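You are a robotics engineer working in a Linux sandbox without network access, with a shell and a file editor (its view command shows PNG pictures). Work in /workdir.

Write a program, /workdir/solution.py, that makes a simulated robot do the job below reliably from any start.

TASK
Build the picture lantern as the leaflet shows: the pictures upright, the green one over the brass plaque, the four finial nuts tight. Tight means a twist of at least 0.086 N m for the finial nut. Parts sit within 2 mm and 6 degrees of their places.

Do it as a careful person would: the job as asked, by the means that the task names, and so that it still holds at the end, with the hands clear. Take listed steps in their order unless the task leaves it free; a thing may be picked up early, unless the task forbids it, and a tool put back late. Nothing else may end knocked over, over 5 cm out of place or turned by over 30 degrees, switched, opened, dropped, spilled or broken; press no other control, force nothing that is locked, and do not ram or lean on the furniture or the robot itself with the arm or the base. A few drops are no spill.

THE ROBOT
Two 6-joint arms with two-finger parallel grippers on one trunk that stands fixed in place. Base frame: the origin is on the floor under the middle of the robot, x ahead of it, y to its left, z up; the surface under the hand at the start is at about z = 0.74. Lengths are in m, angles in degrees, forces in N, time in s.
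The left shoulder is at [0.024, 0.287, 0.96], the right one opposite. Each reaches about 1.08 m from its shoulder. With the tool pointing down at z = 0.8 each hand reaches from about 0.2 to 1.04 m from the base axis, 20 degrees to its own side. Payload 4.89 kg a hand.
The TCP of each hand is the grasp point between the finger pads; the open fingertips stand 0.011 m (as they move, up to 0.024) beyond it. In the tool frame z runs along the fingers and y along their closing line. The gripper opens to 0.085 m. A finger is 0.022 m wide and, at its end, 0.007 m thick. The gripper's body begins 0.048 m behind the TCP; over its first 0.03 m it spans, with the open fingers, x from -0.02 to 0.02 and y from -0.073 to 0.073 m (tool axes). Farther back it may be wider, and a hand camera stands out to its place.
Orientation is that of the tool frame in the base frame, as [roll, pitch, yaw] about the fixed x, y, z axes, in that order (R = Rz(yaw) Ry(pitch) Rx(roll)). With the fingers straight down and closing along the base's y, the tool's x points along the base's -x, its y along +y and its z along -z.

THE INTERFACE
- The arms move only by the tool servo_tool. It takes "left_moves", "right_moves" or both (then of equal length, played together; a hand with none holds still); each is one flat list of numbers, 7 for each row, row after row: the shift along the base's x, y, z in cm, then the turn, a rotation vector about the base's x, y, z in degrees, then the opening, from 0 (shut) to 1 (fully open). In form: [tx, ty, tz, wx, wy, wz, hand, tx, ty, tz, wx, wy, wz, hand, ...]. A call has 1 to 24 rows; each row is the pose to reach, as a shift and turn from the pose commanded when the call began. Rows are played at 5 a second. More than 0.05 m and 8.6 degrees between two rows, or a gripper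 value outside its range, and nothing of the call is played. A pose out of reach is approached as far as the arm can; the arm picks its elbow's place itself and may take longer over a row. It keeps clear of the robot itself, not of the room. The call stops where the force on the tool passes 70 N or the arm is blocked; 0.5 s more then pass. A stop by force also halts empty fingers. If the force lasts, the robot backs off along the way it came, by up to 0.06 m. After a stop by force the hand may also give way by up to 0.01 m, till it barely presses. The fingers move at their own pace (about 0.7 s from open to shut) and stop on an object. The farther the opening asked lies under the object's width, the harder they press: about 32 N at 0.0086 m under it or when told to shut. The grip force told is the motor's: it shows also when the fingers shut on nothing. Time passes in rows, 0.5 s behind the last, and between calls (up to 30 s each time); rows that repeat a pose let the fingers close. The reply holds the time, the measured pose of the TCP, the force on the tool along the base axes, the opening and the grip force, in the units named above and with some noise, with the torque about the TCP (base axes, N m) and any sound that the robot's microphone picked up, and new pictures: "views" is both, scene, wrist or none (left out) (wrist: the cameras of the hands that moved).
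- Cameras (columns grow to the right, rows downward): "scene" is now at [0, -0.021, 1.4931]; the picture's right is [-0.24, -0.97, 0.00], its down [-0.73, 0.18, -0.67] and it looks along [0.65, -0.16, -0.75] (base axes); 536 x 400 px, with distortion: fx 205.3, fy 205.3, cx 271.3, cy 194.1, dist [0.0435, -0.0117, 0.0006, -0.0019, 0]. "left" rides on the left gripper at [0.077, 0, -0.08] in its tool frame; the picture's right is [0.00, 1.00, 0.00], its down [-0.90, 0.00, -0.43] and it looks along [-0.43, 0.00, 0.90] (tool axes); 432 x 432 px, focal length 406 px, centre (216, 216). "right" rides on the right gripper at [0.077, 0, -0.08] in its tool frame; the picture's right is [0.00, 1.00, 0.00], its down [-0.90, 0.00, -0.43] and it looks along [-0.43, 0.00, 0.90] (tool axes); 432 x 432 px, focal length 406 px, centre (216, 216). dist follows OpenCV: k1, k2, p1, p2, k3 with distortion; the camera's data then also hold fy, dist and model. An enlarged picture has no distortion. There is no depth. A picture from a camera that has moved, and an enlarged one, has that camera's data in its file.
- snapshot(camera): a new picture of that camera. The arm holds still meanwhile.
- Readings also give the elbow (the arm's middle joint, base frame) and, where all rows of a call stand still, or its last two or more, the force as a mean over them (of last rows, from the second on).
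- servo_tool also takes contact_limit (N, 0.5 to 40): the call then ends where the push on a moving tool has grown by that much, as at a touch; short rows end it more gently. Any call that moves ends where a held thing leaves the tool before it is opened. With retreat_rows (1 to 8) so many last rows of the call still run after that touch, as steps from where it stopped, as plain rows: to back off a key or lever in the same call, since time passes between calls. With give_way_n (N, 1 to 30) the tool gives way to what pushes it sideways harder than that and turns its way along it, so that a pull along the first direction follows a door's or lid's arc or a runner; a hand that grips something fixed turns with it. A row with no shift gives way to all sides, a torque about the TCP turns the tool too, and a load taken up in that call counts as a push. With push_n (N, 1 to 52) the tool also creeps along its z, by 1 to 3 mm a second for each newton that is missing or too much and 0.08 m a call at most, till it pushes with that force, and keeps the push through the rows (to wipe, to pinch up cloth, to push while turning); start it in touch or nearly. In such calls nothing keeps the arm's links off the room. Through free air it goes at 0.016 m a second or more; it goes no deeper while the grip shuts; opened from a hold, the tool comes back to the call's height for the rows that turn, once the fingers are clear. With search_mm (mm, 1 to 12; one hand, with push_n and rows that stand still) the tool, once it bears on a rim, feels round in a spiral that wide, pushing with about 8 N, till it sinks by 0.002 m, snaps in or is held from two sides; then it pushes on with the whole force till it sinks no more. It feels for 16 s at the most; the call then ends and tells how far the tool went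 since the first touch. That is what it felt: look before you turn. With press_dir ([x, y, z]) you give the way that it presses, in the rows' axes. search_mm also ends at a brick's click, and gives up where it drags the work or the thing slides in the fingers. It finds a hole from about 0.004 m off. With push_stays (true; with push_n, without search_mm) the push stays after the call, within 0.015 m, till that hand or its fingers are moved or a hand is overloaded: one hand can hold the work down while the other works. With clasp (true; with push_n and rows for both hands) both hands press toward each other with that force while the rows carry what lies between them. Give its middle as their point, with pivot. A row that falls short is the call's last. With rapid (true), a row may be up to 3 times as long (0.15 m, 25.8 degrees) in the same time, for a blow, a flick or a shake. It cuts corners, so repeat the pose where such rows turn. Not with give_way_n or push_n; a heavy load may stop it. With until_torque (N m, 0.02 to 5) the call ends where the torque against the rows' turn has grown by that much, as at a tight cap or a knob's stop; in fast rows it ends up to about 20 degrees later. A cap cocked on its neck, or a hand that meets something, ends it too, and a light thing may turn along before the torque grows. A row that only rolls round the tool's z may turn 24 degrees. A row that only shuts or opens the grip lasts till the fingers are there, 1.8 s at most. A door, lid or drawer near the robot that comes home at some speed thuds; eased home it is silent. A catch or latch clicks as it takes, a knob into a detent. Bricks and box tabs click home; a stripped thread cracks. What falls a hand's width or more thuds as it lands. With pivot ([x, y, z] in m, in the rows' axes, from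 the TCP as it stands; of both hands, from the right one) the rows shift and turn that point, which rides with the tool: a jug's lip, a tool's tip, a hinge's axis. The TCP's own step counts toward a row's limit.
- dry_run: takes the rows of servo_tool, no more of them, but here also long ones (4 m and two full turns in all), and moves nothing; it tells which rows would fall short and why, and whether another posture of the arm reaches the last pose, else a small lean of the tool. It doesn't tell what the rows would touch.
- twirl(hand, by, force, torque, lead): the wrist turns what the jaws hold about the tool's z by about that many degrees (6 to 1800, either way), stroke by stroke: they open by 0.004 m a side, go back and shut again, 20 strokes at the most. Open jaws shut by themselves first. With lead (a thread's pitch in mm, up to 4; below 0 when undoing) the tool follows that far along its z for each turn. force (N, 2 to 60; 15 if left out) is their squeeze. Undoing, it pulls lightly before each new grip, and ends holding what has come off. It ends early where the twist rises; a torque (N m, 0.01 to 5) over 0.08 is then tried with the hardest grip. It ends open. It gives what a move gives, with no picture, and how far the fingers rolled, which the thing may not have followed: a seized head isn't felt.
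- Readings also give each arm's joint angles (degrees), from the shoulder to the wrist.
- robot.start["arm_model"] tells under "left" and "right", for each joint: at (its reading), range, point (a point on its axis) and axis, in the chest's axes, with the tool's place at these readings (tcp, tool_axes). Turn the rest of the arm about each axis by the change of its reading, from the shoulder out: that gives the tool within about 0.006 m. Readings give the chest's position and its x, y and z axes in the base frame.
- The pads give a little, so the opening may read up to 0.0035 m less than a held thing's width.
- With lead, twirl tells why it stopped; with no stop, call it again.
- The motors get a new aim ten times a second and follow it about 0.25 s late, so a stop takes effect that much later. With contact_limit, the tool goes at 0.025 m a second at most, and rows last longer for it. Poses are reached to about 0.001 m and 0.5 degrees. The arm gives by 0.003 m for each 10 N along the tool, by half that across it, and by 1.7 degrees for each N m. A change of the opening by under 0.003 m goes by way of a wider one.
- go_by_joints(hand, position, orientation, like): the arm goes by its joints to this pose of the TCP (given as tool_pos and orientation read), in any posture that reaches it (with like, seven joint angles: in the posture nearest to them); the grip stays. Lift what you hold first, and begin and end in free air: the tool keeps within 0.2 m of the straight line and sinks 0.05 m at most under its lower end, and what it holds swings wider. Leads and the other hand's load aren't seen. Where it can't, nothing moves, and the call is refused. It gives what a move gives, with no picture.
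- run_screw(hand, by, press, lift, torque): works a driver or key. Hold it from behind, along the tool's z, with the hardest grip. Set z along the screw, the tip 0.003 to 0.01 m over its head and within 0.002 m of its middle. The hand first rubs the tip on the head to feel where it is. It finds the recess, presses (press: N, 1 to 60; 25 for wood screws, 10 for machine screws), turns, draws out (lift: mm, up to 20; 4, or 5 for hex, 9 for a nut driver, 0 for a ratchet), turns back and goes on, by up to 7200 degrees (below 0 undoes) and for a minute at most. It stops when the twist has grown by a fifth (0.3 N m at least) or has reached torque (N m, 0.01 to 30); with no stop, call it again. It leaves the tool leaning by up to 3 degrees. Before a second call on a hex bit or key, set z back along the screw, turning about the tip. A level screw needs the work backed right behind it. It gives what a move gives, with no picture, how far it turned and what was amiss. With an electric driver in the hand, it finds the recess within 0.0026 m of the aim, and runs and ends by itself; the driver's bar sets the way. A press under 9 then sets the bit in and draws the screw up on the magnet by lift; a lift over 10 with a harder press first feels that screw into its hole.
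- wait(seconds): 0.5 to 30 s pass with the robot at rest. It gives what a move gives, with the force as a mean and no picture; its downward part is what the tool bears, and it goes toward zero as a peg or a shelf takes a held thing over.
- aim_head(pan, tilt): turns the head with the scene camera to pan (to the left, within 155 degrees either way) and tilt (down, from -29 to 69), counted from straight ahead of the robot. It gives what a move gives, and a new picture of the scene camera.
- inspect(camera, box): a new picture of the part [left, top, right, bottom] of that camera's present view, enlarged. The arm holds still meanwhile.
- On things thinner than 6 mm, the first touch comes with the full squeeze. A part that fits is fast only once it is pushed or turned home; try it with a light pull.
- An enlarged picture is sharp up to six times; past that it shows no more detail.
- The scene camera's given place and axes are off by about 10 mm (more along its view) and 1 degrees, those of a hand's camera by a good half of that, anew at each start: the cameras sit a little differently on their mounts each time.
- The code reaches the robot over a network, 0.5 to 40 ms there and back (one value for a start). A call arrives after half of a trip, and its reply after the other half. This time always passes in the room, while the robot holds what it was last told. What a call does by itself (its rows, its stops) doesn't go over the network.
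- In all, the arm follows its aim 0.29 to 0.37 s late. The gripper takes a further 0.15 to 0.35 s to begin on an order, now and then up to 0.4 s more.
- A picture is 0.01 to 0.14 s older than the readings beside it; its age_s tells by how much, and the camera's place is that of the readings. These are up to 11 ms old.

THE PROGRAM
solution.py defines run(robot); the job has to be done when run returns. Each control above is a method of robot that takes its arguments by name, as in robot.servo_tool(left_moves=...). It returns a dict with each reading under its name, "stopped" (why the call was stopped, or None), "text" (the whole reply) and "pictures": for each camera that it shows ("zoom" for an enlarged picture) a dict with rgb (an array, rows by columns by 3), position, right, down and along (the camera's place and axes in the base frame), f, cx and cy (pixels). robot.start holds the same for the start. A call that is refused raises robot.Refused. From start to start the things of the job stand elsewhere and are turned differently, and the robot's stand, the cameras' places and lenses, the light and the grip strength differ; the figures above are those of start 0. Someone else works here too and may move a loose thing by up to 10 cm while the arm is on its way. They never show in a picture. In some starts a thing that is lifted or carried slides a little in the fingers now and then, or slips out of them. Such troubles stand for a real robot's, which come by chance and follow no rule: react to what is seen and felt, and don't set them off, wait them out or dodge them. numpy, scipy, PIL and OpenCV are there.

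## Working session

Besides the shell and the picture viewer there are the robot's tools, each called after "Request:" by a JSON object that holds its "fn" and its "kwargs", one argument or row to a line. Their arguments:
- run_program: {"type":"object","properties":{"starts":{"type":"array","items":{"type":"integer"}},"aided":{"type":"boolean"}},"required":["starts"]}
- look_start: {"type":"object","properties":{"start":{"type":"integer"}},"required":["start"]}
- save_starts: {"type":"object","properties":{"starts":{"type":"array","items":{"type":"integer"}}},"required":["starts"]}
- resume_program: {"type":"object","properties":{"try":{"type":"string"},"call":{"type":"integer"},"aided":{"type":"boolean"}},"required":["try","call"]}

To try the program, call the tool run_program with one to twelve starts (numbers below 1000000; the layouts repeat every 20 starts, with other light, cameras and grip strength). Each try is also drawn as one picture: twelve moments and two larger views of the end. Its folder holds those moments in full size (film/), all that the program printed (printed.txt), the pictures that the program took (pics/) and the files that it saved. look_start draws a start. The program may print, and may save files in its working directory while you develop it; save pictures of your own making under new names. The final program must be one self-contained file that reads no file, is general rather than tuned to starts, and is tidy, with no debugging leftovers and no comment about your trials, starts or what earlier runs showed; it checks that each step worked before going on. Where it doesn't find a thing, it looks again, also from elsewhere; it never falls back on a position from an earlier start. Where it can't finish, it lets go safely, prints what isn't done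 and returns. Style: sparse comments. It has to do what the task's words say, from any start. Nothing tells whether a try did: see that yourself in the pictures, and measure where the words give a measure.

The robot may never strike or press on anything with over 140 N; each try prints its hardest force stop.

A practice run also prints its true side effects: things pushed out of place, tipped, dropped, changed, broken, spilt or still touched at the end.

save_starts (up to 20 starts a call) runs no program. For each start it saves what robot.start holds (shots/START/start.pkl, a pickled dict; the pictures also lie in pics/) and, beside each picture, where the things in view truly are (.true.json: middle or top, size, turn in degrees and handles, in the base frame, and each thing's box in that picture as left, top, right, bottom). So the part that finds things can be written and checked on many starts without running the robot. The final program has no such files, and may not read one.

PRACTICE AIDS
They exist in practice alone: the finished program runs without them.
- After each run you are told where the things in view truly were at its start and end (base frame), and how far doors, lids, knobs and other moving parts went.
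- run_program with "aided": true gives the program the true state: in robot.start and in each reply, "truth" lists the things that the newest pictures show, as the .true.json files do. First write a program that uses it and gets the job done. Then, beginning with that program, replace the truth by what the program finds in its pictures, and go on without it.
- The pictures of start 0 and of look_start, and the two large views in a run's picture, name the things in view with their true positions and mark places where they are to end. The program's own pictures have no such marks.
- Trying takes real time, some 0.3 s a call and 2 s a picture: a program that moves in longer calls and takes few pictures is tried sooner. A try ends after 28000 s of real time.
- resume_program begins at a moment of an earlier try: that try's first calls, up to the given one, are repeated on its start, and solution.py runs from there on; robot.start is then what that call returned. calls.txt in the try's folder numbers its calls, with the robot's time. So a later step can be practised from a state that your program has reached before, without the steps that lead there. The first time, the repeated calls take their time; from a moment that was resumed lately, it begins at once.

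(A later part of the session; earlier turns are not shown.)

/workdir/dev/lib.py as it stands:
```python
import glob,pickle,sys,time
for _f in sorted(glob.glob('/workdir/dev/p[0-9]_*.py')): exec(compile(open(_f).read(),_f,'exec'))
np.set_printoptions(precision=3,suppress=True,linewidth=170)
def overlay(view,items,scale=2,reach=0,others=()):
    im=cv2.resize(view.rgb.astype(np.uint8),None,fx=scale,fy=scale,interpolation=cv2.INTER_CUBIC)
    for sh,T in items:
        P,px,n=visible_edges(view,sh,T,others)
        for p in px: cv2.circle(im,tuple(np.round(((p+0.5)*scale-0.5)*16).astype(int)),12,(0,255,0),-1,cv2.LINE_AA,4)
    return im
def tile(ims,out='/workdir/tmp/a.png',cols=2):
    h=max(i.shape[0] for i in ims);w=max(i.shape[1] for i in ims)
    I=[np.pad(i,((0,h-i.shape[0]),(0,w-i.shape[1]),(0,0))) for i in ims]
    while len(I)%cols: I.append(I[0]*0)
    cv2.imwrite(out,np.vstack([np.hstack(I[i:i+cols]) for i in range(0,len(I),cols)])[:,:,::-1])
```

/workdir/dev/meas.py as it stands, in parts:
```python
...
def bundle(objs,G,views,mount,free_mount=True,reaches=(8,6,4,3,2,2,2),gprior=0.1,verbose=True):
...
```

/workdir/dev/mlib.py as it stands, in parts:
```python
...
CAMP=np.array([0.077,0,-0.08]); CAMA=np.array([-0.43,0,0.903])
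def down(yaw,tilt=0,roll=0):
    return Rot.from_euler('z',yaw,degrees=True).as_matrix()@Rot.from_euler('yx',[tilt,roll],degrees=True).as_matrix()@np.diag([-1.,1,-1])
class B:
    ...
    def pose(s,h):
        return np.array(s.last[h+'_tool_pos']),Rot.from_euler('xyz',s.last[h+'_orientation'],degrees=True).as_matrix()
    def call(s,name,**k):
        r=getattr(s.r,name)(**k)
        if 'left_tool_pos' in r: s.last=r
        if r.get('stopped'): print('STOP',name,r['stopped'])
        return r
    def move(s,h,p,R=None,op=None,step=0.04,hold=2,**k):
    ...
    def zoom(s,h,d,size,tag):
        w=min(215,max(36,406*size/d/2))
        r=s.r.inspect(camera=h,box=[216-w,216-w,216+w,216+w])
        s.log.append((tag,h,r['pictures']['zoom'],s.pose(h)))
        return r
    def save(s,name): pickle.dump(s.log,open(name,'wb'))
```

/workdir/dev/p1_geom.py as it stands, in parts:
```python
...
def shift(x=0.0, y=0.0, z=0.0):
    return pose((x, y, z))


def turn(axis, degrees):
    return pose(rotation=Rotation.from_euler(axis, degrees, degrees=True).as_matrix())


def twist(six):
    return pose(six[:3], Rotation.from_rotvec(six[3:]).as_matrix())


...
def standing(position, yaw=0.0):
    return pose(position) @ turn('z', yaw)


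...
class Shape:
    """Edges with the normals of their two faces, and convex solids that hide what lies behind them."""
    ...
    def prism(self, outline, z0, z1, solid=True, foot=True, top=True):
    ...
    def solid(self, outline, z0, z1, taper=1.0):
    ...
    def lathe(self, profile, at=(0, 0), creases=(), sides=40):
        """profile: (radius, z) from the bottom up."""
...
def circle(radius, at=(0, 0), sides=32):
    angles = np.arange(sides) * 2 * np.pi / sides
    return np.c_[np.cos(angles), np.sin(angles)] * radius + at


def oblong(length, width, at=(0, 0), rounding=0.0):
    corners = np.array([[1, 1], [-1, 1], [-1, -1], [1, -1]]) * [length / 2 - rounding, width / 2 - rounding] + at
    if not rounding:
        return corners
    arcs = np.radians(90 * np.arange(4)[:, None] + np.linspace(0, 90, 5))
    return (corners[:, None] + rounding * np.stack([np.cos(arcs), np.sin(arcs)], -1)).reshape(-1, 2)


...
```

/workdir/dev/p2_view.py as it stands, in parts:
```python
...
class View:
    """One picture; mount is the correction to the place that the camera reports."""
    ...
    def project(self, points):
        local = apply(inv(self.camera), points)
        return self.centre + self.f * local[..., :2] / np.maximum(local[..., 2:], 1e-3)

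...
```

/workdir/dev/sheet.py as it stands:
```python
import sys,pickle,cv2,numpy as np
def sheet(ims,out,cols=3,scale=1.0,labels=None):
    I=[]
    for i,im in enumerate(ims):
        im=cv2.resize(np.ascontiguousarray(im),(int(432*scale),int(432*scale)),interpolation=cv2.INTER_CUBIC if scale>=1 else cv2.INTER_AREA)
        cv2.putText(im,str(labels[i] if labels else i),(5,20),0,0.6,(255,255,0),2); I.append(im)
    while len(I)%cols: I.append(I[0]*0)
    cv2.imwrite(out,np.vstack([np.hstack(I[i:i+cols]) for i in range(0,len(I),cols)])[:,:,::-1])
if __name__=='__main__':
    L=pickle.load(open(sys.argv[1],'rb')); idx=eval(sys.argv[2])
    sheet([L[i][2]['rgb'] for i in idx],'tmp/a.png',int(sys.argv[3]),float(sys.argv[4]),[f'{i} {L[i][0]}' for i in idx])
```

View /workdir/tmp/a.png

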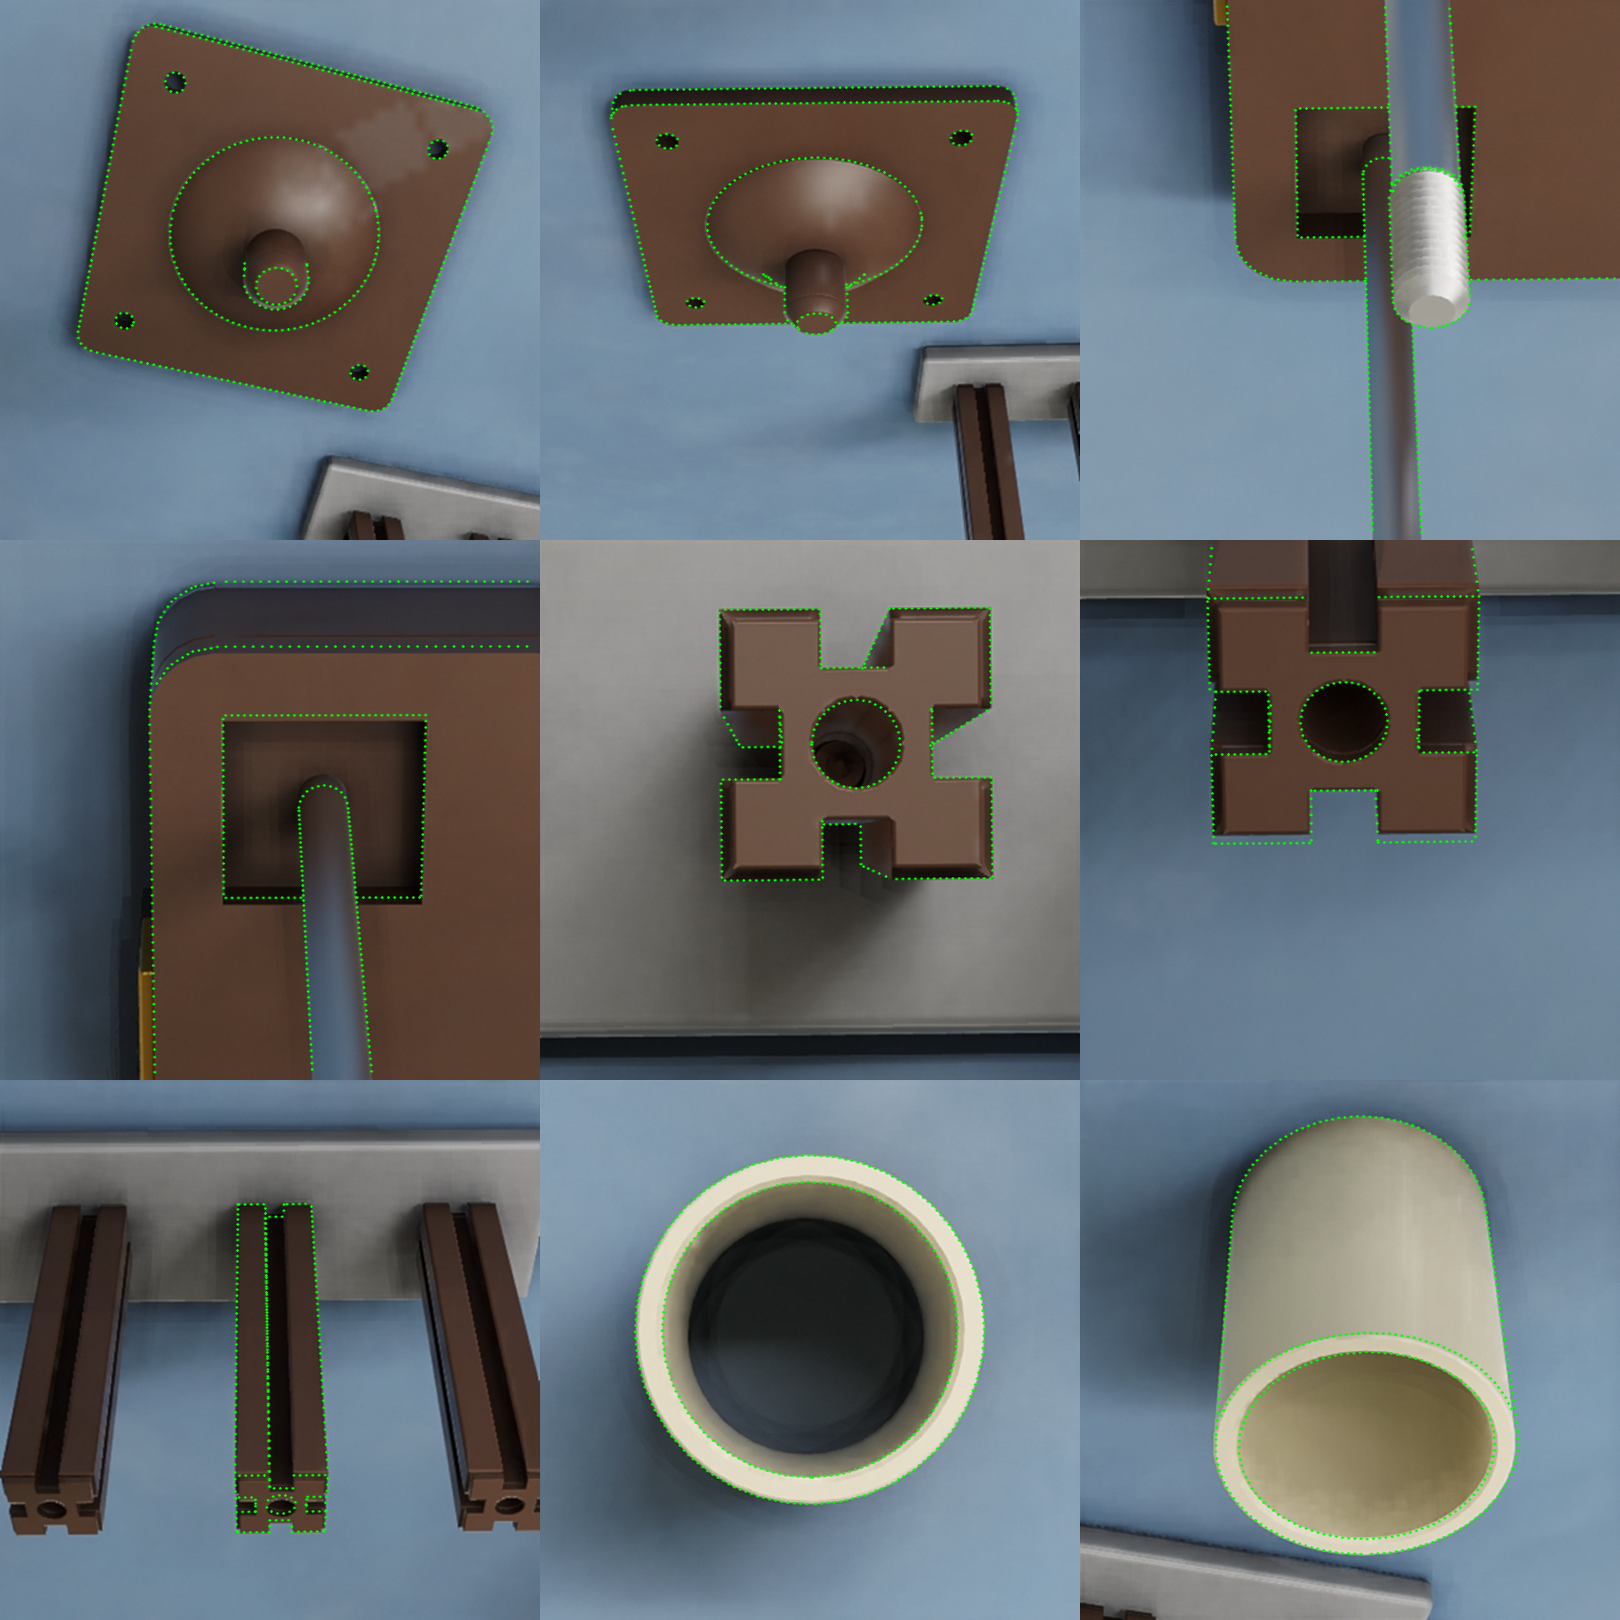

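```bash
cd /workdir; cat > dev/measure3.py <<'E'
import sys; sys.path.insert(0,'/workdir/dev')
from meas import *
L=pickle.load(open('/workdir/runs/004_start0/explore1.pkl','rb'))
views={i:View(L[i][2]) for i in range(34)}
def roof(g):
    s=Shape().prism(oblong(g['rw'],g['rw'],rounding=g['rr']),0,g['rh'],foot=False)
    for c in CORNERS: s.rim(circle(g['hole'],c*40,20),g['rh'])
    s.lathe([(g['dome'],g['rh']),(g['knob'],15),(g['knob'],g['k1']),(g['kt'],g['ktop'])],creases=(0,3,))
    return s
def base(g):
    s=Shape().prism(oblong(g['bw'],g['bw'],rounding=g['br']),0,g['bh'],foot=False)
    for c in CORNERS:
        s.rim(oblong(g['pocket'],g['pocket'],c*40),g['bh'])
        s.lathe([(g['rod'],15),(g['rod'],g['t0']),(g['thr'],g['t0']+.01),(g['thr'],g['top']-0.9),(g['thr']-0.9,g['top'])],c*40,sides=16)
    s.rim(circle(g['well']),g['bh'])
    return s
G=dict(rw=108,rr=6,rh=6,hole=3,dome=32.5,knob=9,k1=37,kt=6,ktop=40,bw=112,br=6.5,bh=20,pocket=18.5,rod=2.15,thr=2.5,t0=109,top=119,well=19.3)
objs={'roof':[roof,standing([0.66,-0.456,0.74],75),[1,2,3,4,5,7,0,6],[9,9,.001,9,9,9]],'base':[base,standing([0.6956,-0.138,0.74],5.4),[14,15,16,17,18,19,20,21],[9,9,.001,9,9,9]]}
mount=pickle.load(open('/workdir/tmp/mount_right.pkl','rb'))
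mount=bundle(objs,G,views,mount,reaches=(6,6,4,3,2,2,2,2,2),verbose=False)
pickle.dump(mount,open('/workdir/tmp/mount_right2.pkl','wb'))
ims=[]
def post(g):
    def prof(h):
        w,d=g['gw']/2,g['w']/2-g['gd']
        q=np.array([[h,-h],[h,-w],[d,-w],[d,w],[h,w]])
        return np.vstack([q@np.linalg.matrix_power([[0,1],[-1,0]],k) for k in range(4)])
    h,w,d=g['w']/2,g['gw']/2,g['w']/2-g['gd']
    s=Shape().prism(prof(h),g['f'],g['h0'],solid=False,top=False)
    s.rim(prof(g['tw']/2),g['h'])
    s.rim(circle(g['bore'],sides=20),g['h'])
    s.solid(oblong(2*d,2*d),0,g['h'])
    for c in CORNERS: s.solid(oblong(h-w,h-w,c*(h+w)/2),0,g['h0'])
    return s
G=dict(w=17.8,gw=4.6,gd=4,h=88,h0=86,tw=16,bore=3,f=0.5)
objs={'post':[post,standing([0.7976,-0.334,0.748],-104.2),[8,9,10,11],[9,9,0.001,9,9,9]]}
bundle(objs,G,views,mount,False,reaches=(8,6,4,3,2,2),verbose=False)
ims+=[overlay(views[i],[(post(G),objs['post'][1])],1.25) for i in [8,9,10]]
def tube(g):
    s=Shape().lathe([(g['r'],0),(g['r'],g['h'])],creases=(1,)); s.rim(circle(g['ri']),g['h']); return s
G=dict(r=23,h=60,ri=20.2)
objs={'tube':[tube,standing([0.695,-0.279,0.74],0),[12,13],[9,9,0.001,1,1,1]]}
bundle(objs,G,views,mount,False,reaches=(4,3,2,2),verbose=False)
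# left hand
def light(g): return Shape().lathe([(g['r'],0),(g['r'],g['h0']),(g['r1'],g['h'])],creases=(2,)).lathe([(3,g['h']),(g['fr'],g['fz']),(g['ft'],g['ftop'])],sides=16)
def nut(g): return Shape().lathe([(g['nr'],0),(g['nr'],g['n0']),(g['nr1'],g['n1']),(g['nr2'],g['n2']),(g['nr3'],g['ntop'])])
def panel(g): return Shape().prism(oblong(g['pw'],g['pt']),0,g['ph'],foot=False)
G=dict(r=19,h0=16,r1=18,h=17,fr=4.5,fz=24,ft=1,ftop=36,nr=8.7,n0=14,nr1=7.3,n1=19,nr2=2.5,n2=24,nr3=1.2,ntop=25,pw=69,pt=3.8,ph=83)
objs={'light':[light,standing([0.736,-0.007,0.74]),[22,23,24],[9,9,.001,.001,.001,.001]],'nut':[nut,standing([0.55,0.245,0.74]),[25,26,27,28],[9,9,.001,.001,.001,.001]]}
from scipy.optimize import least_squares
ob=[(25,[0.55,0.245,0.765],(160,203)),(26,[0.55,0.245,0.765],(180,360)),(27,[0.55,0.245,0.765],(170,285)),(28,[0.55,0.245,0.765],(177,293)),(22,[0.736,-0.007,0.776],(26,277)),(23,[0.736,-0.007,0.776],(179,313)),(24,[0.736,-0.007,0.776],(200,265))]
def res(x):
    r=[]
    for i,P,q in ob:
        views[i].mount=twist(x); r+=list(views[i].project(np.array(P))-q)
    return np.r_[r,x*[300,300,300,200,200,200]]
x=least_squares(res,np.zeros(6),x_scale=0.01).x; print(x*1e3,res(x))
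mount=bundle(objs,G,views,twist(x),reaches=(16,12,8,6,4,3,2,2),gprior=1)
ims+=[overlay(views[i],[(objs[n][0](G),objs[n][1])],1.25) for n,i in [('light',23),('nut',26),('nut',27)]]
for n,y,t in [('su',0.241,2),('wi',0.192,-2),('sp',0.137,2),('au',0.085,2)]:
    objs[n]=[panel,standing([0.747,y,0.7865])@turn('x',t)@shift(z=-0.0415),[29,30]+([33,31] if n=='su' else [32] if n=='au' else []),[9,9,0.001,20,0.001,9]]
mount=bundle(objs,G,views,mount,reaches=(5,4,3,2,2,2),gprior=1)
pickle.dump(mount,open('/workdir/tmp/mount_left2.pkl','wb'))
ims+=[overlay(views[i],[(panel(G),objs[n][1]) for n in ['su','wi','sp','au']],1.25) for i in [29,30,33]]
tile(ims,cols=3)
E
python3 dev/measure3.py
```

```text
med 0.305 mount [-2.103  6.264 -1.204 14.55   5.914 10.955]
{'rw': 108.1, 'rr': 6.26, 'rh': 5.28, 'hole': 2.94, 'dome': 32.58, 'knob': 9.0, 'k1': 35.87, 'kt': 5.74, 'ktop': 39.58, 'bw': 112.06, 'br': 6.11, 'bh': 19.67, 'pocket': 18.63, 'rod': 2.33, 'thr': 2.49, 't0': 107.6, 'top': 118.46, 'well': 19.35}
roof [ 659.842 -455.863  740.   ] [ 0.113 -0.051 75.049]
base [ 695.559 -138.084  740.   ] [-0.052  0.004  5.493]
med 0.386 mount [-2.103  6.264 -1.204 14.55   5.914 10.955]
{'w': 17.87, 'gw': 4.59, 'gd': 3.95, 'h': 87.15, 'h0': 86.0, 'tw': 16.41, 'bore': 2.94, 'f': 0.85}
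post [ 797.508 -334.148  748.   ] [   0.182   -0.082 -104.28 ]
med 0.236 mount [-2.103  6.264 -1.204 14.55   5.914 10.955]
{'r': 23.04, 'h': 59.46, 'ri': 19.5}
tube [ 694.609 -279.129  740.001] [-0.53  -0.31   0.023]
[  4.675  -2.275   8.133 -14.237  -5.809  -6.162] [  5.063   1.687   3.096  -6.933 -11.989  -5.641   4.737   9.233   0.039   1.734   1.28    2.174  -2.667  -1.347   1.402  -0.683   2.44   -2.847  -1.162  -1.232]
med 0.273 mount [  2.496  -0.411  -0.535  -7.458   4.121 -12.378]
{'r': 19.92, 'h0': 11.18, 'r1': 19.91, 'h': 14.24, 'fr': 5.17, 'fz': 24.49, 'ft': 1.1, 'ftop': 36.8, 'nr': 9.32, 'n0': 14.9, 'nr1': 7.92, 'n1': 20.26, 'nr2': 3.36, 'n2': 24.89, 'nr3': 1.93, 'ntop': 26.6, 'pw': 69.0, 'pt': 3.8, 'ph': 83.0}
light [736.484  -7.475 740.   ] [-0. -0. -0.]
nut [550.64  244.316 740.002] [-0. -0.  0.]
22 0.21 scale,dx,dy [ 0.713 -0.086 -0.051]
23 0.22 scale,dx,dy [0.051 0.062 0.028]
24 0.14 scale,dx,dy [-0.011 -0.006  0.018]
25 0.38 scale,dx,dy [-0.333 -0.193 -0.082]
26 0.93 scale,dx,dy [-2.687 -0.031  0.288]
27 0.46 scale,dx,dy [ 1.273  0.09  -0.159]
28 0.44 scale,dx,dy [ 1.219  0.046 -0.106]
med 0.3 mount [ 2.818 -0.857 -0.776 -9.789  2.575 -4.339]
{'r': 19.86, 'h0': 10.98, 'r1': 19.92, 'h': 14.47, 'fr': 5.12, 'fz': 24.62, 'ft': 1.12, 'ftop': 36.89, 'nr': 9.34, 'n0': 14.79, 'nr1': 7.93, 'n1': 20.24, 'nr2': 3.75, 'n2': 24.75, 'nr3': 2.08, 'ntop': 26.54, 'pw': 67.8, 'pt': 4.22, 'ph': 82.66}
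light [736.468  -7.529 740.   ] [-0. -0. -0.]
nut [550.636 244.317 740.003] [-0. -0.  0.]
su [746.294 243.152 745.052] [ 2.431 -0.021  0.539]
wi [749.189 193.511 744.93 ] [-0.851  0.     0.025]
sp [745.263 139.024 745.049] [ 2.952 -0.016  0.435]
au [745.736  85.104 744.981] [ 1.52  -0.017  0.484]
22 0.47 scale,dx,dy [ 1.119 -0.252 -0.204]
23 0.35 scale,dx,dy [-0.173  0.167  0.07 ]
24 0.22 scale,dx,dy [0.278 0.025 0.07 ]
25 0.32 scale,dx,dy [-0.665 -0.135 -0.119]
26 1.03 scale,dx,dy [-2.601  0.001  0.222]
27 0.48 scale,dx,dy [ 1.409  0.1   -0.171]
28 0.46 scale,dx,dy [ 1.279  0.01  -0.065]
29 0.24 scale,dx,dy [ 0.363 -0.112  0.049]
30 0.27 scale,dx,dy [-0.252  0.083 -0.084]
31 1.76 scale,dx,dy [-4.152  0.088 -1.887]
32 0.09 scale,dx,dy [0.645 0.088 0.035]
33 0.12 scale,dx,dy [-3.726 -0.575  0.479]
```

View /workdir/tmp/a.png

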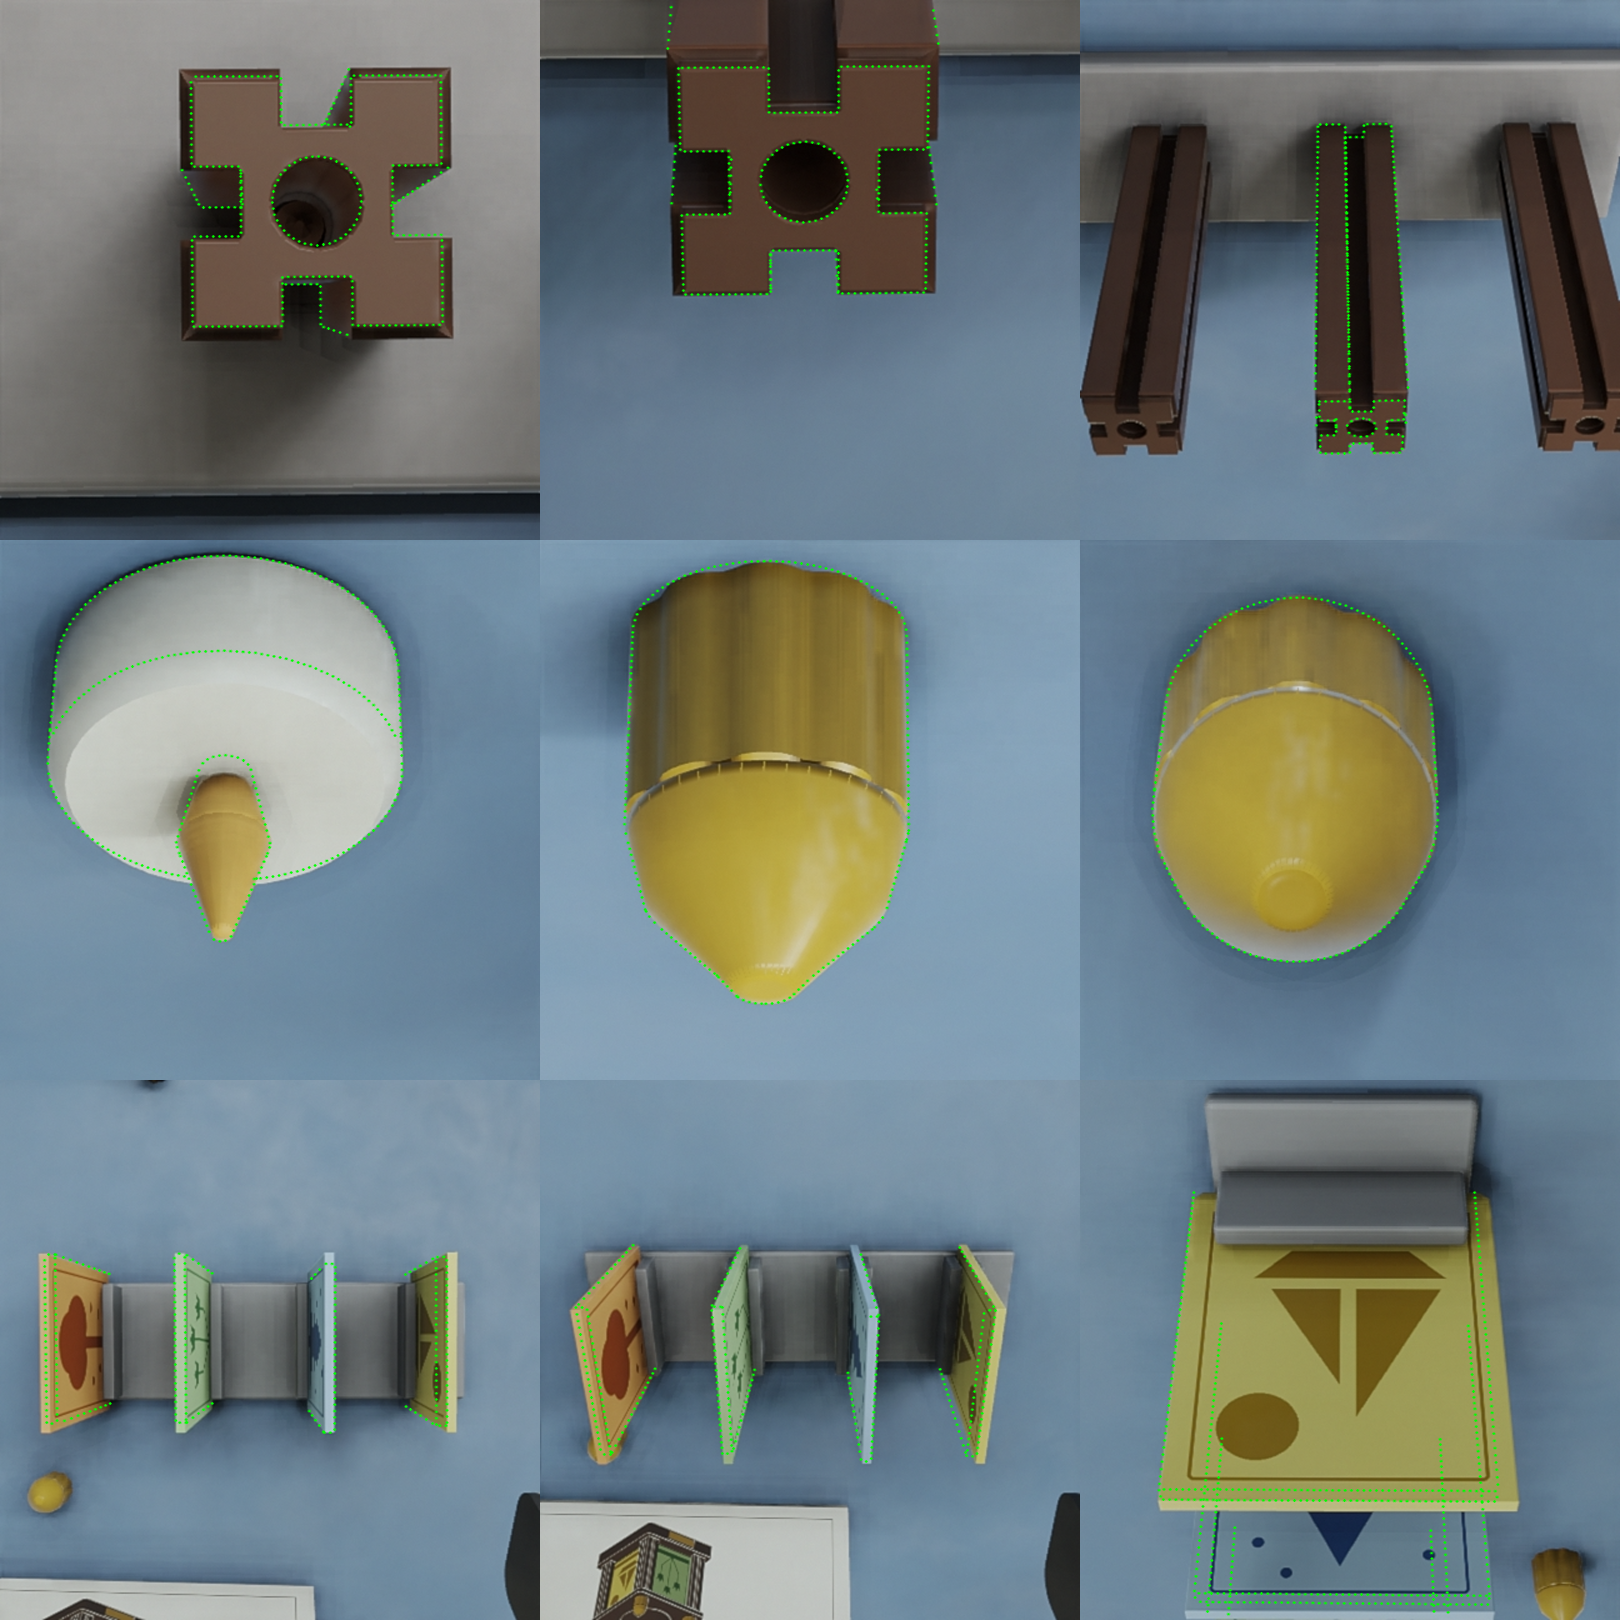

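```bash
cd /workdir; cat dev/mlib.py > solution.py; cat >> solution.py <<'E'
def run(robot):
    np.set_printoptions(precision=2,suppress=True)
    b=B(robot)
    T={}
    for t in robot.start['truth']: T.setdefault(t['name'],[]).append(t)
    c=lambda n,i=0:np.array(T[n][i]['centre'])
    b.move('left',[0.45,0.45,1.05])
    h='right'
    b.move(h,[0.6,-0.1,0.95],hold=5)
    def step(d,w=(0,0,0),hold=1):
        p0,R0=b.pose(h)
        r=b.call('servo_tool',right_moves=([x/10 for x in d]+list(w)+[1])*(1+hold))
        p,R=b.pose(h)
        r=b.call('wait',seconds=0.5); p2,R2=b.pose(h)
        print(d,w,hold,'->',(p-p0)*1000,Rot.from_matrix(R@R0.T).as_rotvec(degrees=True),'later',(p2-p)*1000)
    for d in [(.3,0,0),(.3,0,0),(.3,0,0),(-.3,0,0),(-.3,0,0),(-.3,0,0),(0,.5,0),(0,.5,0),(0,-.5,0),(0,-.5,0),(0,0,1),(0,0,-1),(2,0,0),(-2,0,0),(0,2,0),(0,-2,0)]: step(d)
    for hold in (0,1,3):
        for d in [(0,0,-30),(0,0,30),(30,0,0),(-30,0,0),(0,30,0),(0,-30,0)]: step(d,hold=hold)
    for w in [(0,0,.3),(0,0,-.3),(.3,0,0),(-.3,0,0),(0,.3,0),(0,-.3,0)]: step((0,0,0),w)
    r=robot.inspect(camera=h,box=[100,100,300,300]); print(r.keys())
    r=robot.snapshot(camera=h); print(r.keys())
    def look(h,P,d,yaw,tilt,size,tag):
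        R=down(yaw,tilt); p=np.array(P)-R@(CAMP+CAMA*d)
        r=b.move(h,p,R,hold=3)
        if np.linalg.norm(b.pose(h)[0]-p)>0.005: print(r['text'][-600:])
        b.call('wait',seconds=0.5)
        b.zoom(h,d,size,tag)
    P=c('lantern base')
    for h in ['right','left']:
        for yaw,tilt,d in [(0,0,0.3),(0,25,0.27),(0,-25,0.3),(80,0,0.25),(80,-25,0.3),(40,0,0.36),(-80,0,0.25),(-80,-25,0.3),(-40,0,0.36)]:
            look(h,P,d,yaw,tilt,0.19,'base')
        if h=='right': b.move(h,[0.45,-0.45,1.05],down(0))
    P=c('battery tea light')
    for yaw,tilt,d in [(0,25,0.25),(0,-25,0.25),(-70,0,0.25)]: look(h,P,d,yaw,tilt,0.06,'light')
    P=c('finial nut',0)
    for yaw,tilt,d in [(0,25,0.25),(0,-25,0.22),(-70,0,0.22),(70,0,0.22)]: look(h,P,d,yaw,tilt,0.04,'nut')
    P=c('summer panel')
    for yaw,tilt,d in [(0,0,0.25),(-90,-25,0.26),(-50,0,0.25),(0,25,0.25),(0,-25,0.25)]: look(h,P,d,yaw,tilt,0.13,'panel')
    b.move(h,[0.55,0.3,1.05],down(0))
    for op in (1,0.5,0.25,0):
        r=b.move(h,[0.55,0.3,1.05],down(0),op=op,hold=6,views='wrist'); b.log.append((f'fingers{op}',h,r['pictures'][h],b.pose(h))); print(op,r['left_grip_width'],r['left_finger_force'])
    b.save('explore2.pkl')
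E
```

```text
(no output)
```

Request:
{"fn": "run_program", "kwargs": {
  "starts": [9],
  "aided": true
}}

```text
start 9: the program ran to its end; ended at 220 s after 180 calls; force stops 0; side effects: none; picture: runs/005_start9/film.png
truly, at the start (base frame, m): lantern base middle [0.551, 0.02, 0.799], turned -20.0 degrees; battery tea light middle [0.539, -0.278, 0.758], turned 65.0 degrees; diffuser tube middle [0.554, 0.218, 0.77], turned 71.0 degrees; corner post middle [0.704, -0.068, 0.792], turned -95.0 degrees; corner post middle [0.7, -0.112, 0.792], turned -95.0 degrees; corner post middle [0.696, -0.157, 0.792], turned -95.0 degrees; corner post middle [0.692, -0.202, 0.792], turned -95.0 degrees; spring panel middle [0.64, 0.293, 0.786], turned 0.0 degrees; summer panel middle [0.639, 0.397, 0.786], turned 0.0 degrees; autumn panel middle [0.641, 0.241, 0.786], turned 0.0 degrees; winter panel middle [0.64, 0.348, 0.786], turned 0.0 degrees; lantern roof middle [0.588, -0.159, 0.76], turned 96.0 degrees; finial nut middle [0.531, 0.311, 0.752], turned -46.0 degrees; finial nut middle [0.469, 0.394, 0.752], turned -50.0 degrees; finial nut middle [0.639, 0.132, 0.752], turned -125.0 degrees; finial nut middle [0.68, 0.173, 0.752], turned 130.0 degrees
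truly, at the end (base frame, m): lantern base middle [0.551, 0.02, 0.799], turned -20.0 degrees; battery tea light middle [0.539, -0.278, 0.758], turned 65.0 degrees; diffuser tube middle [0.554, 0.218, 0.77], turned 71.0 degrees; corner post middle [0.704, -0.068, 0.792], turned -95.0 degrees; corner post middle [0.7, -0.112, 0.792], turned -95.0 degrees; corner post middle [0.696, -0.157, 0.792], turned -95.0 degrees; corner post middle [0.692, -0.202, 0.792], turned -95.0 degrees; spring panel middle [0.64, 0.293, 0.786], turned 0.0 degrees; summer panel middle [0.639, 0.397, 0.786], turned 0.0 degrees; autumn panel middle [0.641, 0.241, 0.786], turned 0.0 degrees; winter panel middle [0.64, 0.348, 0.786], turned 0.0 degrees; lantern roof middle [0.588, -0.159, 0.76], turned 96.0 degrees; finial nut middle [0.531, 0.311, 0.752], turned -46.0 degrees; finial nut middle [0.469, 0.394, 0.752], turned -50.0 degrees; finial nut middle [0.639, 0.132, 0.752], turned -125.0 degrees; finial nut middle [0.68, 0.173, 0.752], turned 130.0 degrees
-0. ] later [ 0.  -0.1  0. ]
(0, 30, 0) (0, 0, 0) 1 -> [ 0.8 30.5 -0.4] [0. 0. 0.] later [-0.1  0.   0.1]
(0, -30, 0) (0, 0, 0) 1 -> [  1.4 -30.    0.8] [0. 0. 0.] later [0. 0. 0.]
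(0, 0, -30) (0, 0, 0) 3 -> [ -1.   -0.1 -32. ] [0. 0. 0.] later [0. 0. 0.]
(0, 0, 30) (0, 0, 0) 3 -> [ 0.9 -0.2 29. ] [0. 0. 0.] later [0. 0. 0.]
(30, 0, 0) (0, 0, 0) 3 -> [30.6  0.  -0.6] [0. 0. 0.] later [-0.1  0.   0.1]
(-30, 0, 0) (0, 0, 0) 3 -> [-28.1   0.2   2.8] [0. 0. 0.] later [-0.1  0.  -0.1]
(0, 30, 0) (0, 0, 0) 3 -> [-1.6 31.3 -0.4] [0. 0. 0.] later [-0.1  0.   0. ]
(0, -30, 0) (0, 0, 0) 3 -> [ -1.7 -29.4  -0.2] [0. 0. 0.] later [ 0.   0.  -0.1]
(0, 0, 0) (0, 0, 0.3) 1 -> [ 0.2 -0.9  0.1] [0. 0. 0.] later [-0.1  0.   0. ]
(0, 0, 0) (0, 0, -0.3) 1 -> [0.1 0.  0. ] [0. 0. 0.] later [0. 0. 0.]
(0, 0, 0) (0.3, 0, 0) 1 -> [ 0.3 -0.1  1.1] [0. 0. 0.] later [-0.1  0.  -0.1]
(0, 0, 0) (-0.3, 0, 0) 1 -> [0. 0. 0.] [0. 0. 0.] later [0.1 0.  0. ]
(0, 0, 0) (0, 0.3, 0) 1 -> [-0.1  0.   0. ] [0. 0. 0.] later [0. 0. 0.]
(0, 0, 0) (0, -0.3, 0) 1 -> [0. 0. 0.] [0. 0. 0.] later [0. 0. 0.]
dict_keys(['stopped', 'text', '2.16 times; it has an f, cx and cy of its own', 'truth', 'pictures'])
dict_keys(['stopped', 'text', 'taken', 'truth', 'pictures'])
 0.0, 94.3, 110.1, 90.0, 29.2]
left_elbow: [0.1593, 0.3589, 1.3703]
right_tool_pos: [0.4484, -0.4479, 1.053]
right_orientation: [180.0, -0.1, 179.7]
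right_force: [0.3, -0.2, 0.3]
right_mean force: [0.19, 0.15, -0.25]
right_ft_torque: [0.01, 0.03, -0.01]
right_grip_width: 0.085
right_finger_force: 0.1
right_joint angles: [-24.2, -16.3, 0.0, 117.0, 100.6, 90.0, -24.0]
right_elbow: [-0.0454, -0.3637, 1.3687]
left joints allow a turn about the tool's z of: [200.0, -140.0]
chest position: [-0.0, 0.0, 0.9599]
chest axes: [[1.0, 0.0, 0.0], [0.0, 1.0, 0.0], [0.0, 0.0, 1.0]]
head pan, tilt: [3.5, 50.5]
can: row 10 (row 10: joint 3 at its end (1 is at the shoulder); short by 0.039 m and 5.0 degrees)
right_tool_pos: [0.4482, -0.448, 1.0525]
right_orientation: [180.0, -0.1, 179.7]
right_force: [0.5, -0.2, -0.2]
right_ft_torque: [0.0, -0.02, -0.01]
right_grip_width: 0.085
right_finger_force: 0.1
right_joint angles: [-24.2, -16.3, 0.0, 117.1, 100.7, 90.0, -24.0]
right_elbow: [-0.0468, -0.3652, 1.3638]
left joints allow a turn about the tool's z of: [200.0, -140.0]
chest position: [-0.0, 0.0, 0.9599]
chest axes: [[1.0, -0.0001, 0.0], [0.0001, 1.0, 0.0], [0.0, 0.0, 1.0]]
head pan, tilt: [3.5, 50.5]
1 0.0852 0.1
0.5 0.0425 0.1
0.25 0.0211 0.0
0 0.0001 32.0
```

```bash
cd /workdir; head -42 runs/005_start9/printed.txt | cut -c1-110; grep -n -E "can:|short" runs/005_start9/printed.txt | cut -c1-250; python3 dev/sheet.py runs/005_start9/explore2.pkl "range(17,34)" 6 0.65
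```

```text
(0.3, 0, 0) (0, 0, 0) 1 -> [0. 0. 0.] [0. 0. 0.] later [0. 0. 0.]
(0.3, 0, 0) (0, 0, 0) 1 -> [0.9 1.1 0.3] [0. 0. 0.] later [0. 0. 0.]
(0.3, 0, 0) (0, 0, 0) 1 -> [0. 0. 0.] [0. 0. 0.] later [0. 0. 0.]
(-0.3, 0, 0) (0, 0, 0) 1 -> [-1.1  0.2 -0.1] [0. 0. 0.] later [0. 0. 0.]
(-0.3, 0, 0) (0, 0, 0) 1 -> [0. 0. 0.] [0. 0. 0.] later [0. 0. 0.]
(-0.3, 0, 0) (0, 0, 0) 1 -> [0. 0. 0.] [0. 0. 0.] later [ 0.  -0.1  0. ]
(0, 0.5, 0) (0, 0, 0) 1 -> [0.  0.1 0. ] [0. 0. 0.] later [0. 0. 0.]
(0, 0.5, 0) (0, 0, 0) 1 -> [0. 0. 0.] [0. 0. 0.] later [0. 0. 0.]
(0, -0.5, 0) (0, 0, 0) 1 -> [0. 0. 0.] [0. 0. 0.] later [0. 0. 0.]
(0, -0.5, 0) (0, 0, 0) 1 -> [0. 0. 0.] [0. 0. 0.] later [0. 0. 0.]
(0, 0, 1) (0, 0, 0) 1 -> [ 0.2 -1.2  1. ] [0. 0. 0.] later [ 0.   0.  -0.1]
(0, 0, -1) (0, 0, 0) 1 -> [ 0.1  0.  -0.9] [0. 0. 0.] later [0.  0.  0.1]
(2, 0, 0) (0, 0, 0) 1 -> [ 0.8  1.2 -0.2] [0. 0. 0.] later [ 0.  -0.1  0. ]
(-2, 0, 0) (0, 0, 0) 1 -> [-1.9 -0.1 -0.1] [0. 0. 0.] later [0. 0. 0.]
(0, 2, 0) (0, 0, 0) 1 -> [0.8 2.2 0.1] [0. 0. 0.] later [0. 0. 0.]
(0, -2, 0) (0, 0, 0) 1 -> [-0.1 -2.3  1. ] [0. 0. 0.] later [ 0.   0.  -0.1]
(0, 0, -30) (0, 0, 0) 0 -> [  0.1  -2.  -29.4] [0. 0. 0.] later [ 0.2 -0.1  0.3]
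(0, 0, 30) (0, 0, 0) 0 -> [ 1.2  2.2 30.2] [ 0.  -0.1 -0. ] later [ 0.   0.  -0.1]
(30, 0, 0) (0, 0, 0) 0 -> [28.3 -1.2 -0.3] [-0.   0.1  0. ] later [-0.2  0.1  0.1]
(-30, 0, 0) (0, 0, 0) 0 -> [-30.6  -1.9  -2.2] [ 0.  -0.1 -0. ] later [0.2 0.2 0. ]
(0, 30, 0) (0, 0, 0) 0 -> [-0.5 30.7  1. ] [-0.1 -0.  -0. ] later [ 0.  -0.1  0.1]
(0, -30, 0) (0, 0, 0) 0 -> [  0.2 -29.4   0.8] [ 0.1  0.  -0. ] later [ 0.  -0.4 -0.2]
(0, 0, -30) (0, 0, 0) 1 -> [  0.8   1.4 -30. ] [0. 0. 0.] later [0.  0.  0.1]
(0, 0, 30) (0, 0, 0) 1 -> [ 0.   2.1 28.9] [0. 0. 0.] later [ 0.   0.  -0.1]
(30, 0, 0) (0, 0, 0) 1 -> [30.4 -1.3  0.1] [0. 0. 0.] later [0. 0. 0.]
(-30, 0, 0) (0, 0, 0) 1 -> [-30.9  -1.3  -0.4] [ 0.  -0.1 -0. ] later [ 0.  -0.1  0. ]
(0, 30, 0) (0, 0, 0) 1 -> [ 0.8 30.5 -0.4] [0. 0. 0.] later [-0.1  0.   0.1]
(0, -30, 0) (0, 0, 0) 1 -> [  1.4 -30.    0.8] [0. 0. 0.] later [0. 0. 0.]
(0, 0, -30) (0, 0, 0) 3 -> [ -1.   -0.1 -32. ] [0. 0. 0.] later [0. 0. 0.]
(0, 0, 30) (0, 0, 0) 3 -> [ 0.9 -0.2 29. ] [0. 0. 0.] later [0. 0. 0.]
(30, 0, 0) (0, 0, 0) 3 -> [30.6  0.  -0.6] [0. 0. 0.] later [-0.1  0.   0.1]
(-30, 0, 0) (0, 0, 0) 3 -> [-28.1   0.2   2.8] [0. 0. 0.] later [-0.1  0.  -0.1]
(0, 30, 0) (0, 0, 0) 3 -> [-1.6 31.3 -0.4] [0. 0. 0.] later [-0.1  0.   0. ]
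(0, -30, 0) (0, 0, 0) 3 -> [ -1.7 -29.4  -0.2] [0. 0. 0.] later [ 0.   0.  -0.1]
(0, 0, 0) (0, 0, 0.3) 1 -> [ 0.2 -0.9  0.1] [0. 0. 0.] later [-0.1  0.   0. ]
(0, 0, 0) (0, 0, -0.3) 1 -> [0.1 0.  0. ] [0. 0. 0.] later [0. 0. 0.]
(0, 0, 0) (0.3, 0, 0) 1 -> [ 0.3 -0.1  1.1] [0. 0. 0.] later [-0.1  0.  -0.1]
(0, 0, 0) (-0.3, 0, 0) 1 -> [0. 0. 0.] [0. 0. 0.] later [0.1 0.  0. ]
(0, 0, 0) (0, 0.3, 0) 1 -> [-0.1  0.   0. ] [0. 0. 0.] later [0. 0. 0.]
(0, 0, 0) (0, -0.3, 0) 1 -> [0. 0. 0.] [0. 0. 0.] later [0. 0. 0.]
dict_keys(['stopped', 'text', '2.16 times; it has an f, cx and cy of its own', 'truth', 'pictures'])
dict_keys(['stopped', 'text', 'taken', 'truth', 'pictures'])
58:can: row 10 (row 10: joint 3 at its end (1 is at the shoulder); short by 0.039 m and 5.0 degrees)
```

View /workdir/tmp/a.png

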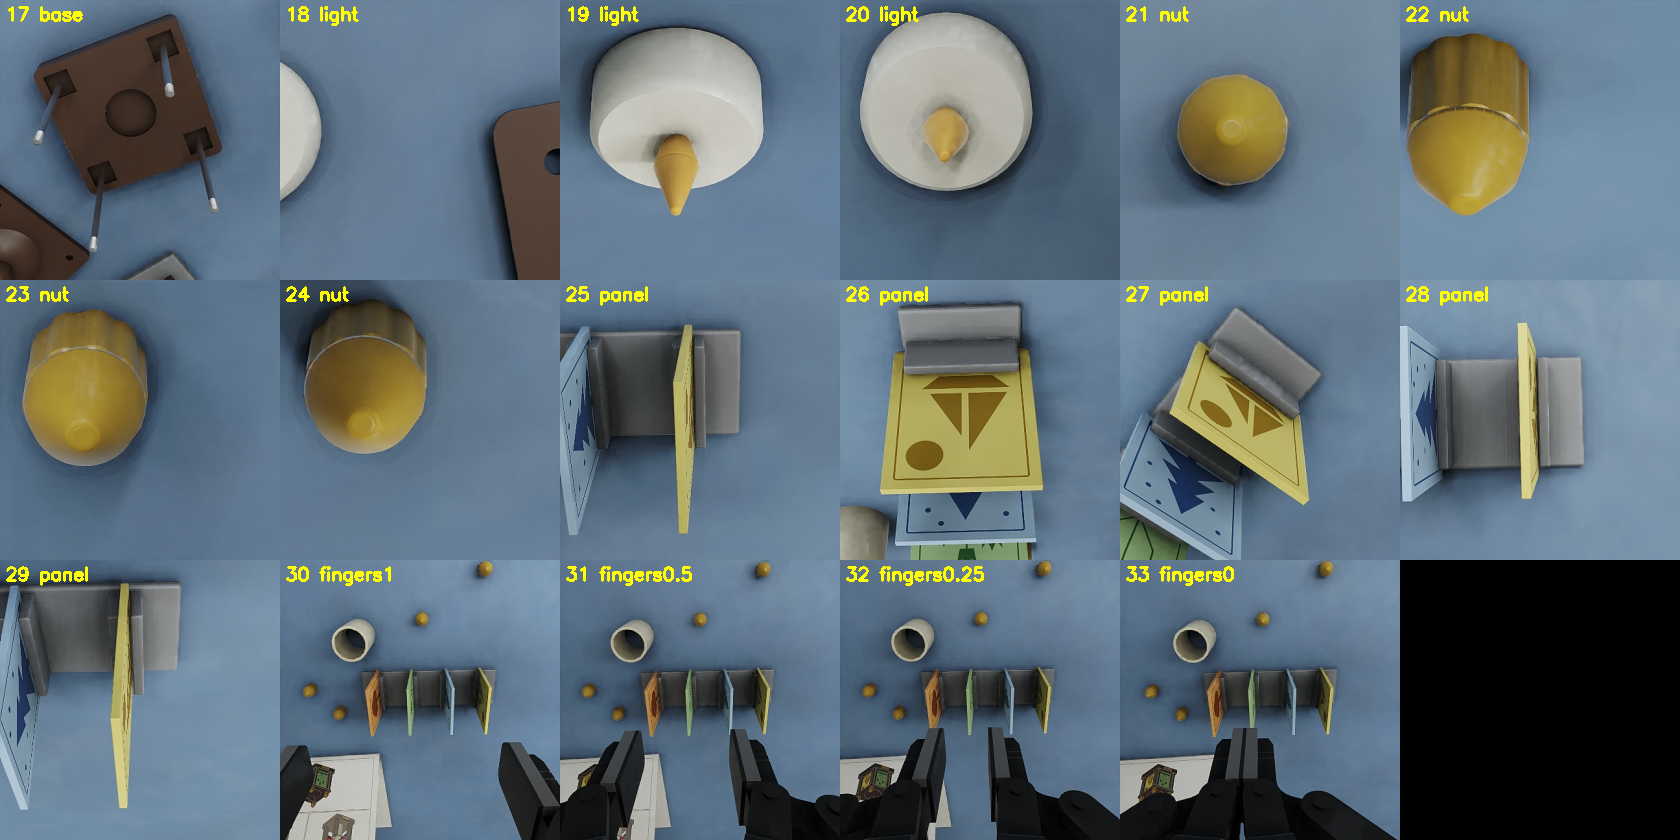

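```bash
cd /workdir; cat dev/mlib.py > solution.py; cat >> solution.py <<'E'
def run(robot):
    np.set_printoptions(precision=1,suppress=True,floatmode='fixed')
    b=B(robot)
    h='right'
    b.move(h,[0.6,-0.2,0.97],hold=5)
    f=open('steps.txt','w')
    def seq(name,steps,n=1,hold=1,**k):
        print('##',name,file=f)
        cum=np.zeros(6); p0,R0=b.pose(h)
        print('abs',p0*1000,file=f)
        for d in steps:
            d=np.array(list(d)+[0]*(6-len(d)),float); cum+=d
            rows=[]
            for i in list(range(1,n+1))+[n]*hold: rows+=list(d[:3]/10*i/n)+list(d[3:]*i/n)+[1]
            r=b.call('servo_tool',right_moves=[float(x) for x in rows],**k)
            p,R=b.pose(h)
            print('cmd',cum,'got',(p-p0)*1000,Rot.from_matrix(R@R0.T).as_rotvec(degrees=True),r['time_s'],file=f)
    seq('zero',[(0,0,0)]*12)
    seq('x.2',[(.2,0,0)]*16)
    seq('y.7',[(0,.7,0)]*10)
    seq('x1',[(1,0,0)]*6+[(-1,0,0)]*6)
    seq('z5',[(0,0,-5)]*6+[(0,0,5)]*6)
    seq('z30 slow',[(0,0,-30),(0,0,30)]*4,n=10)
    seq('z30 contact',[(0,0,-30),(0,0,30)]*4,n=3,contact_limit=5)
    seq('x.3 contact',[(.3,0,0)]*10,contact_limit=5)
    seq('rot',[(0,0,0,.2,0,0)]*8+[(0,0,0,0,0,.4)]*6)
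    f.close()
E
```

```text
(no output)
```

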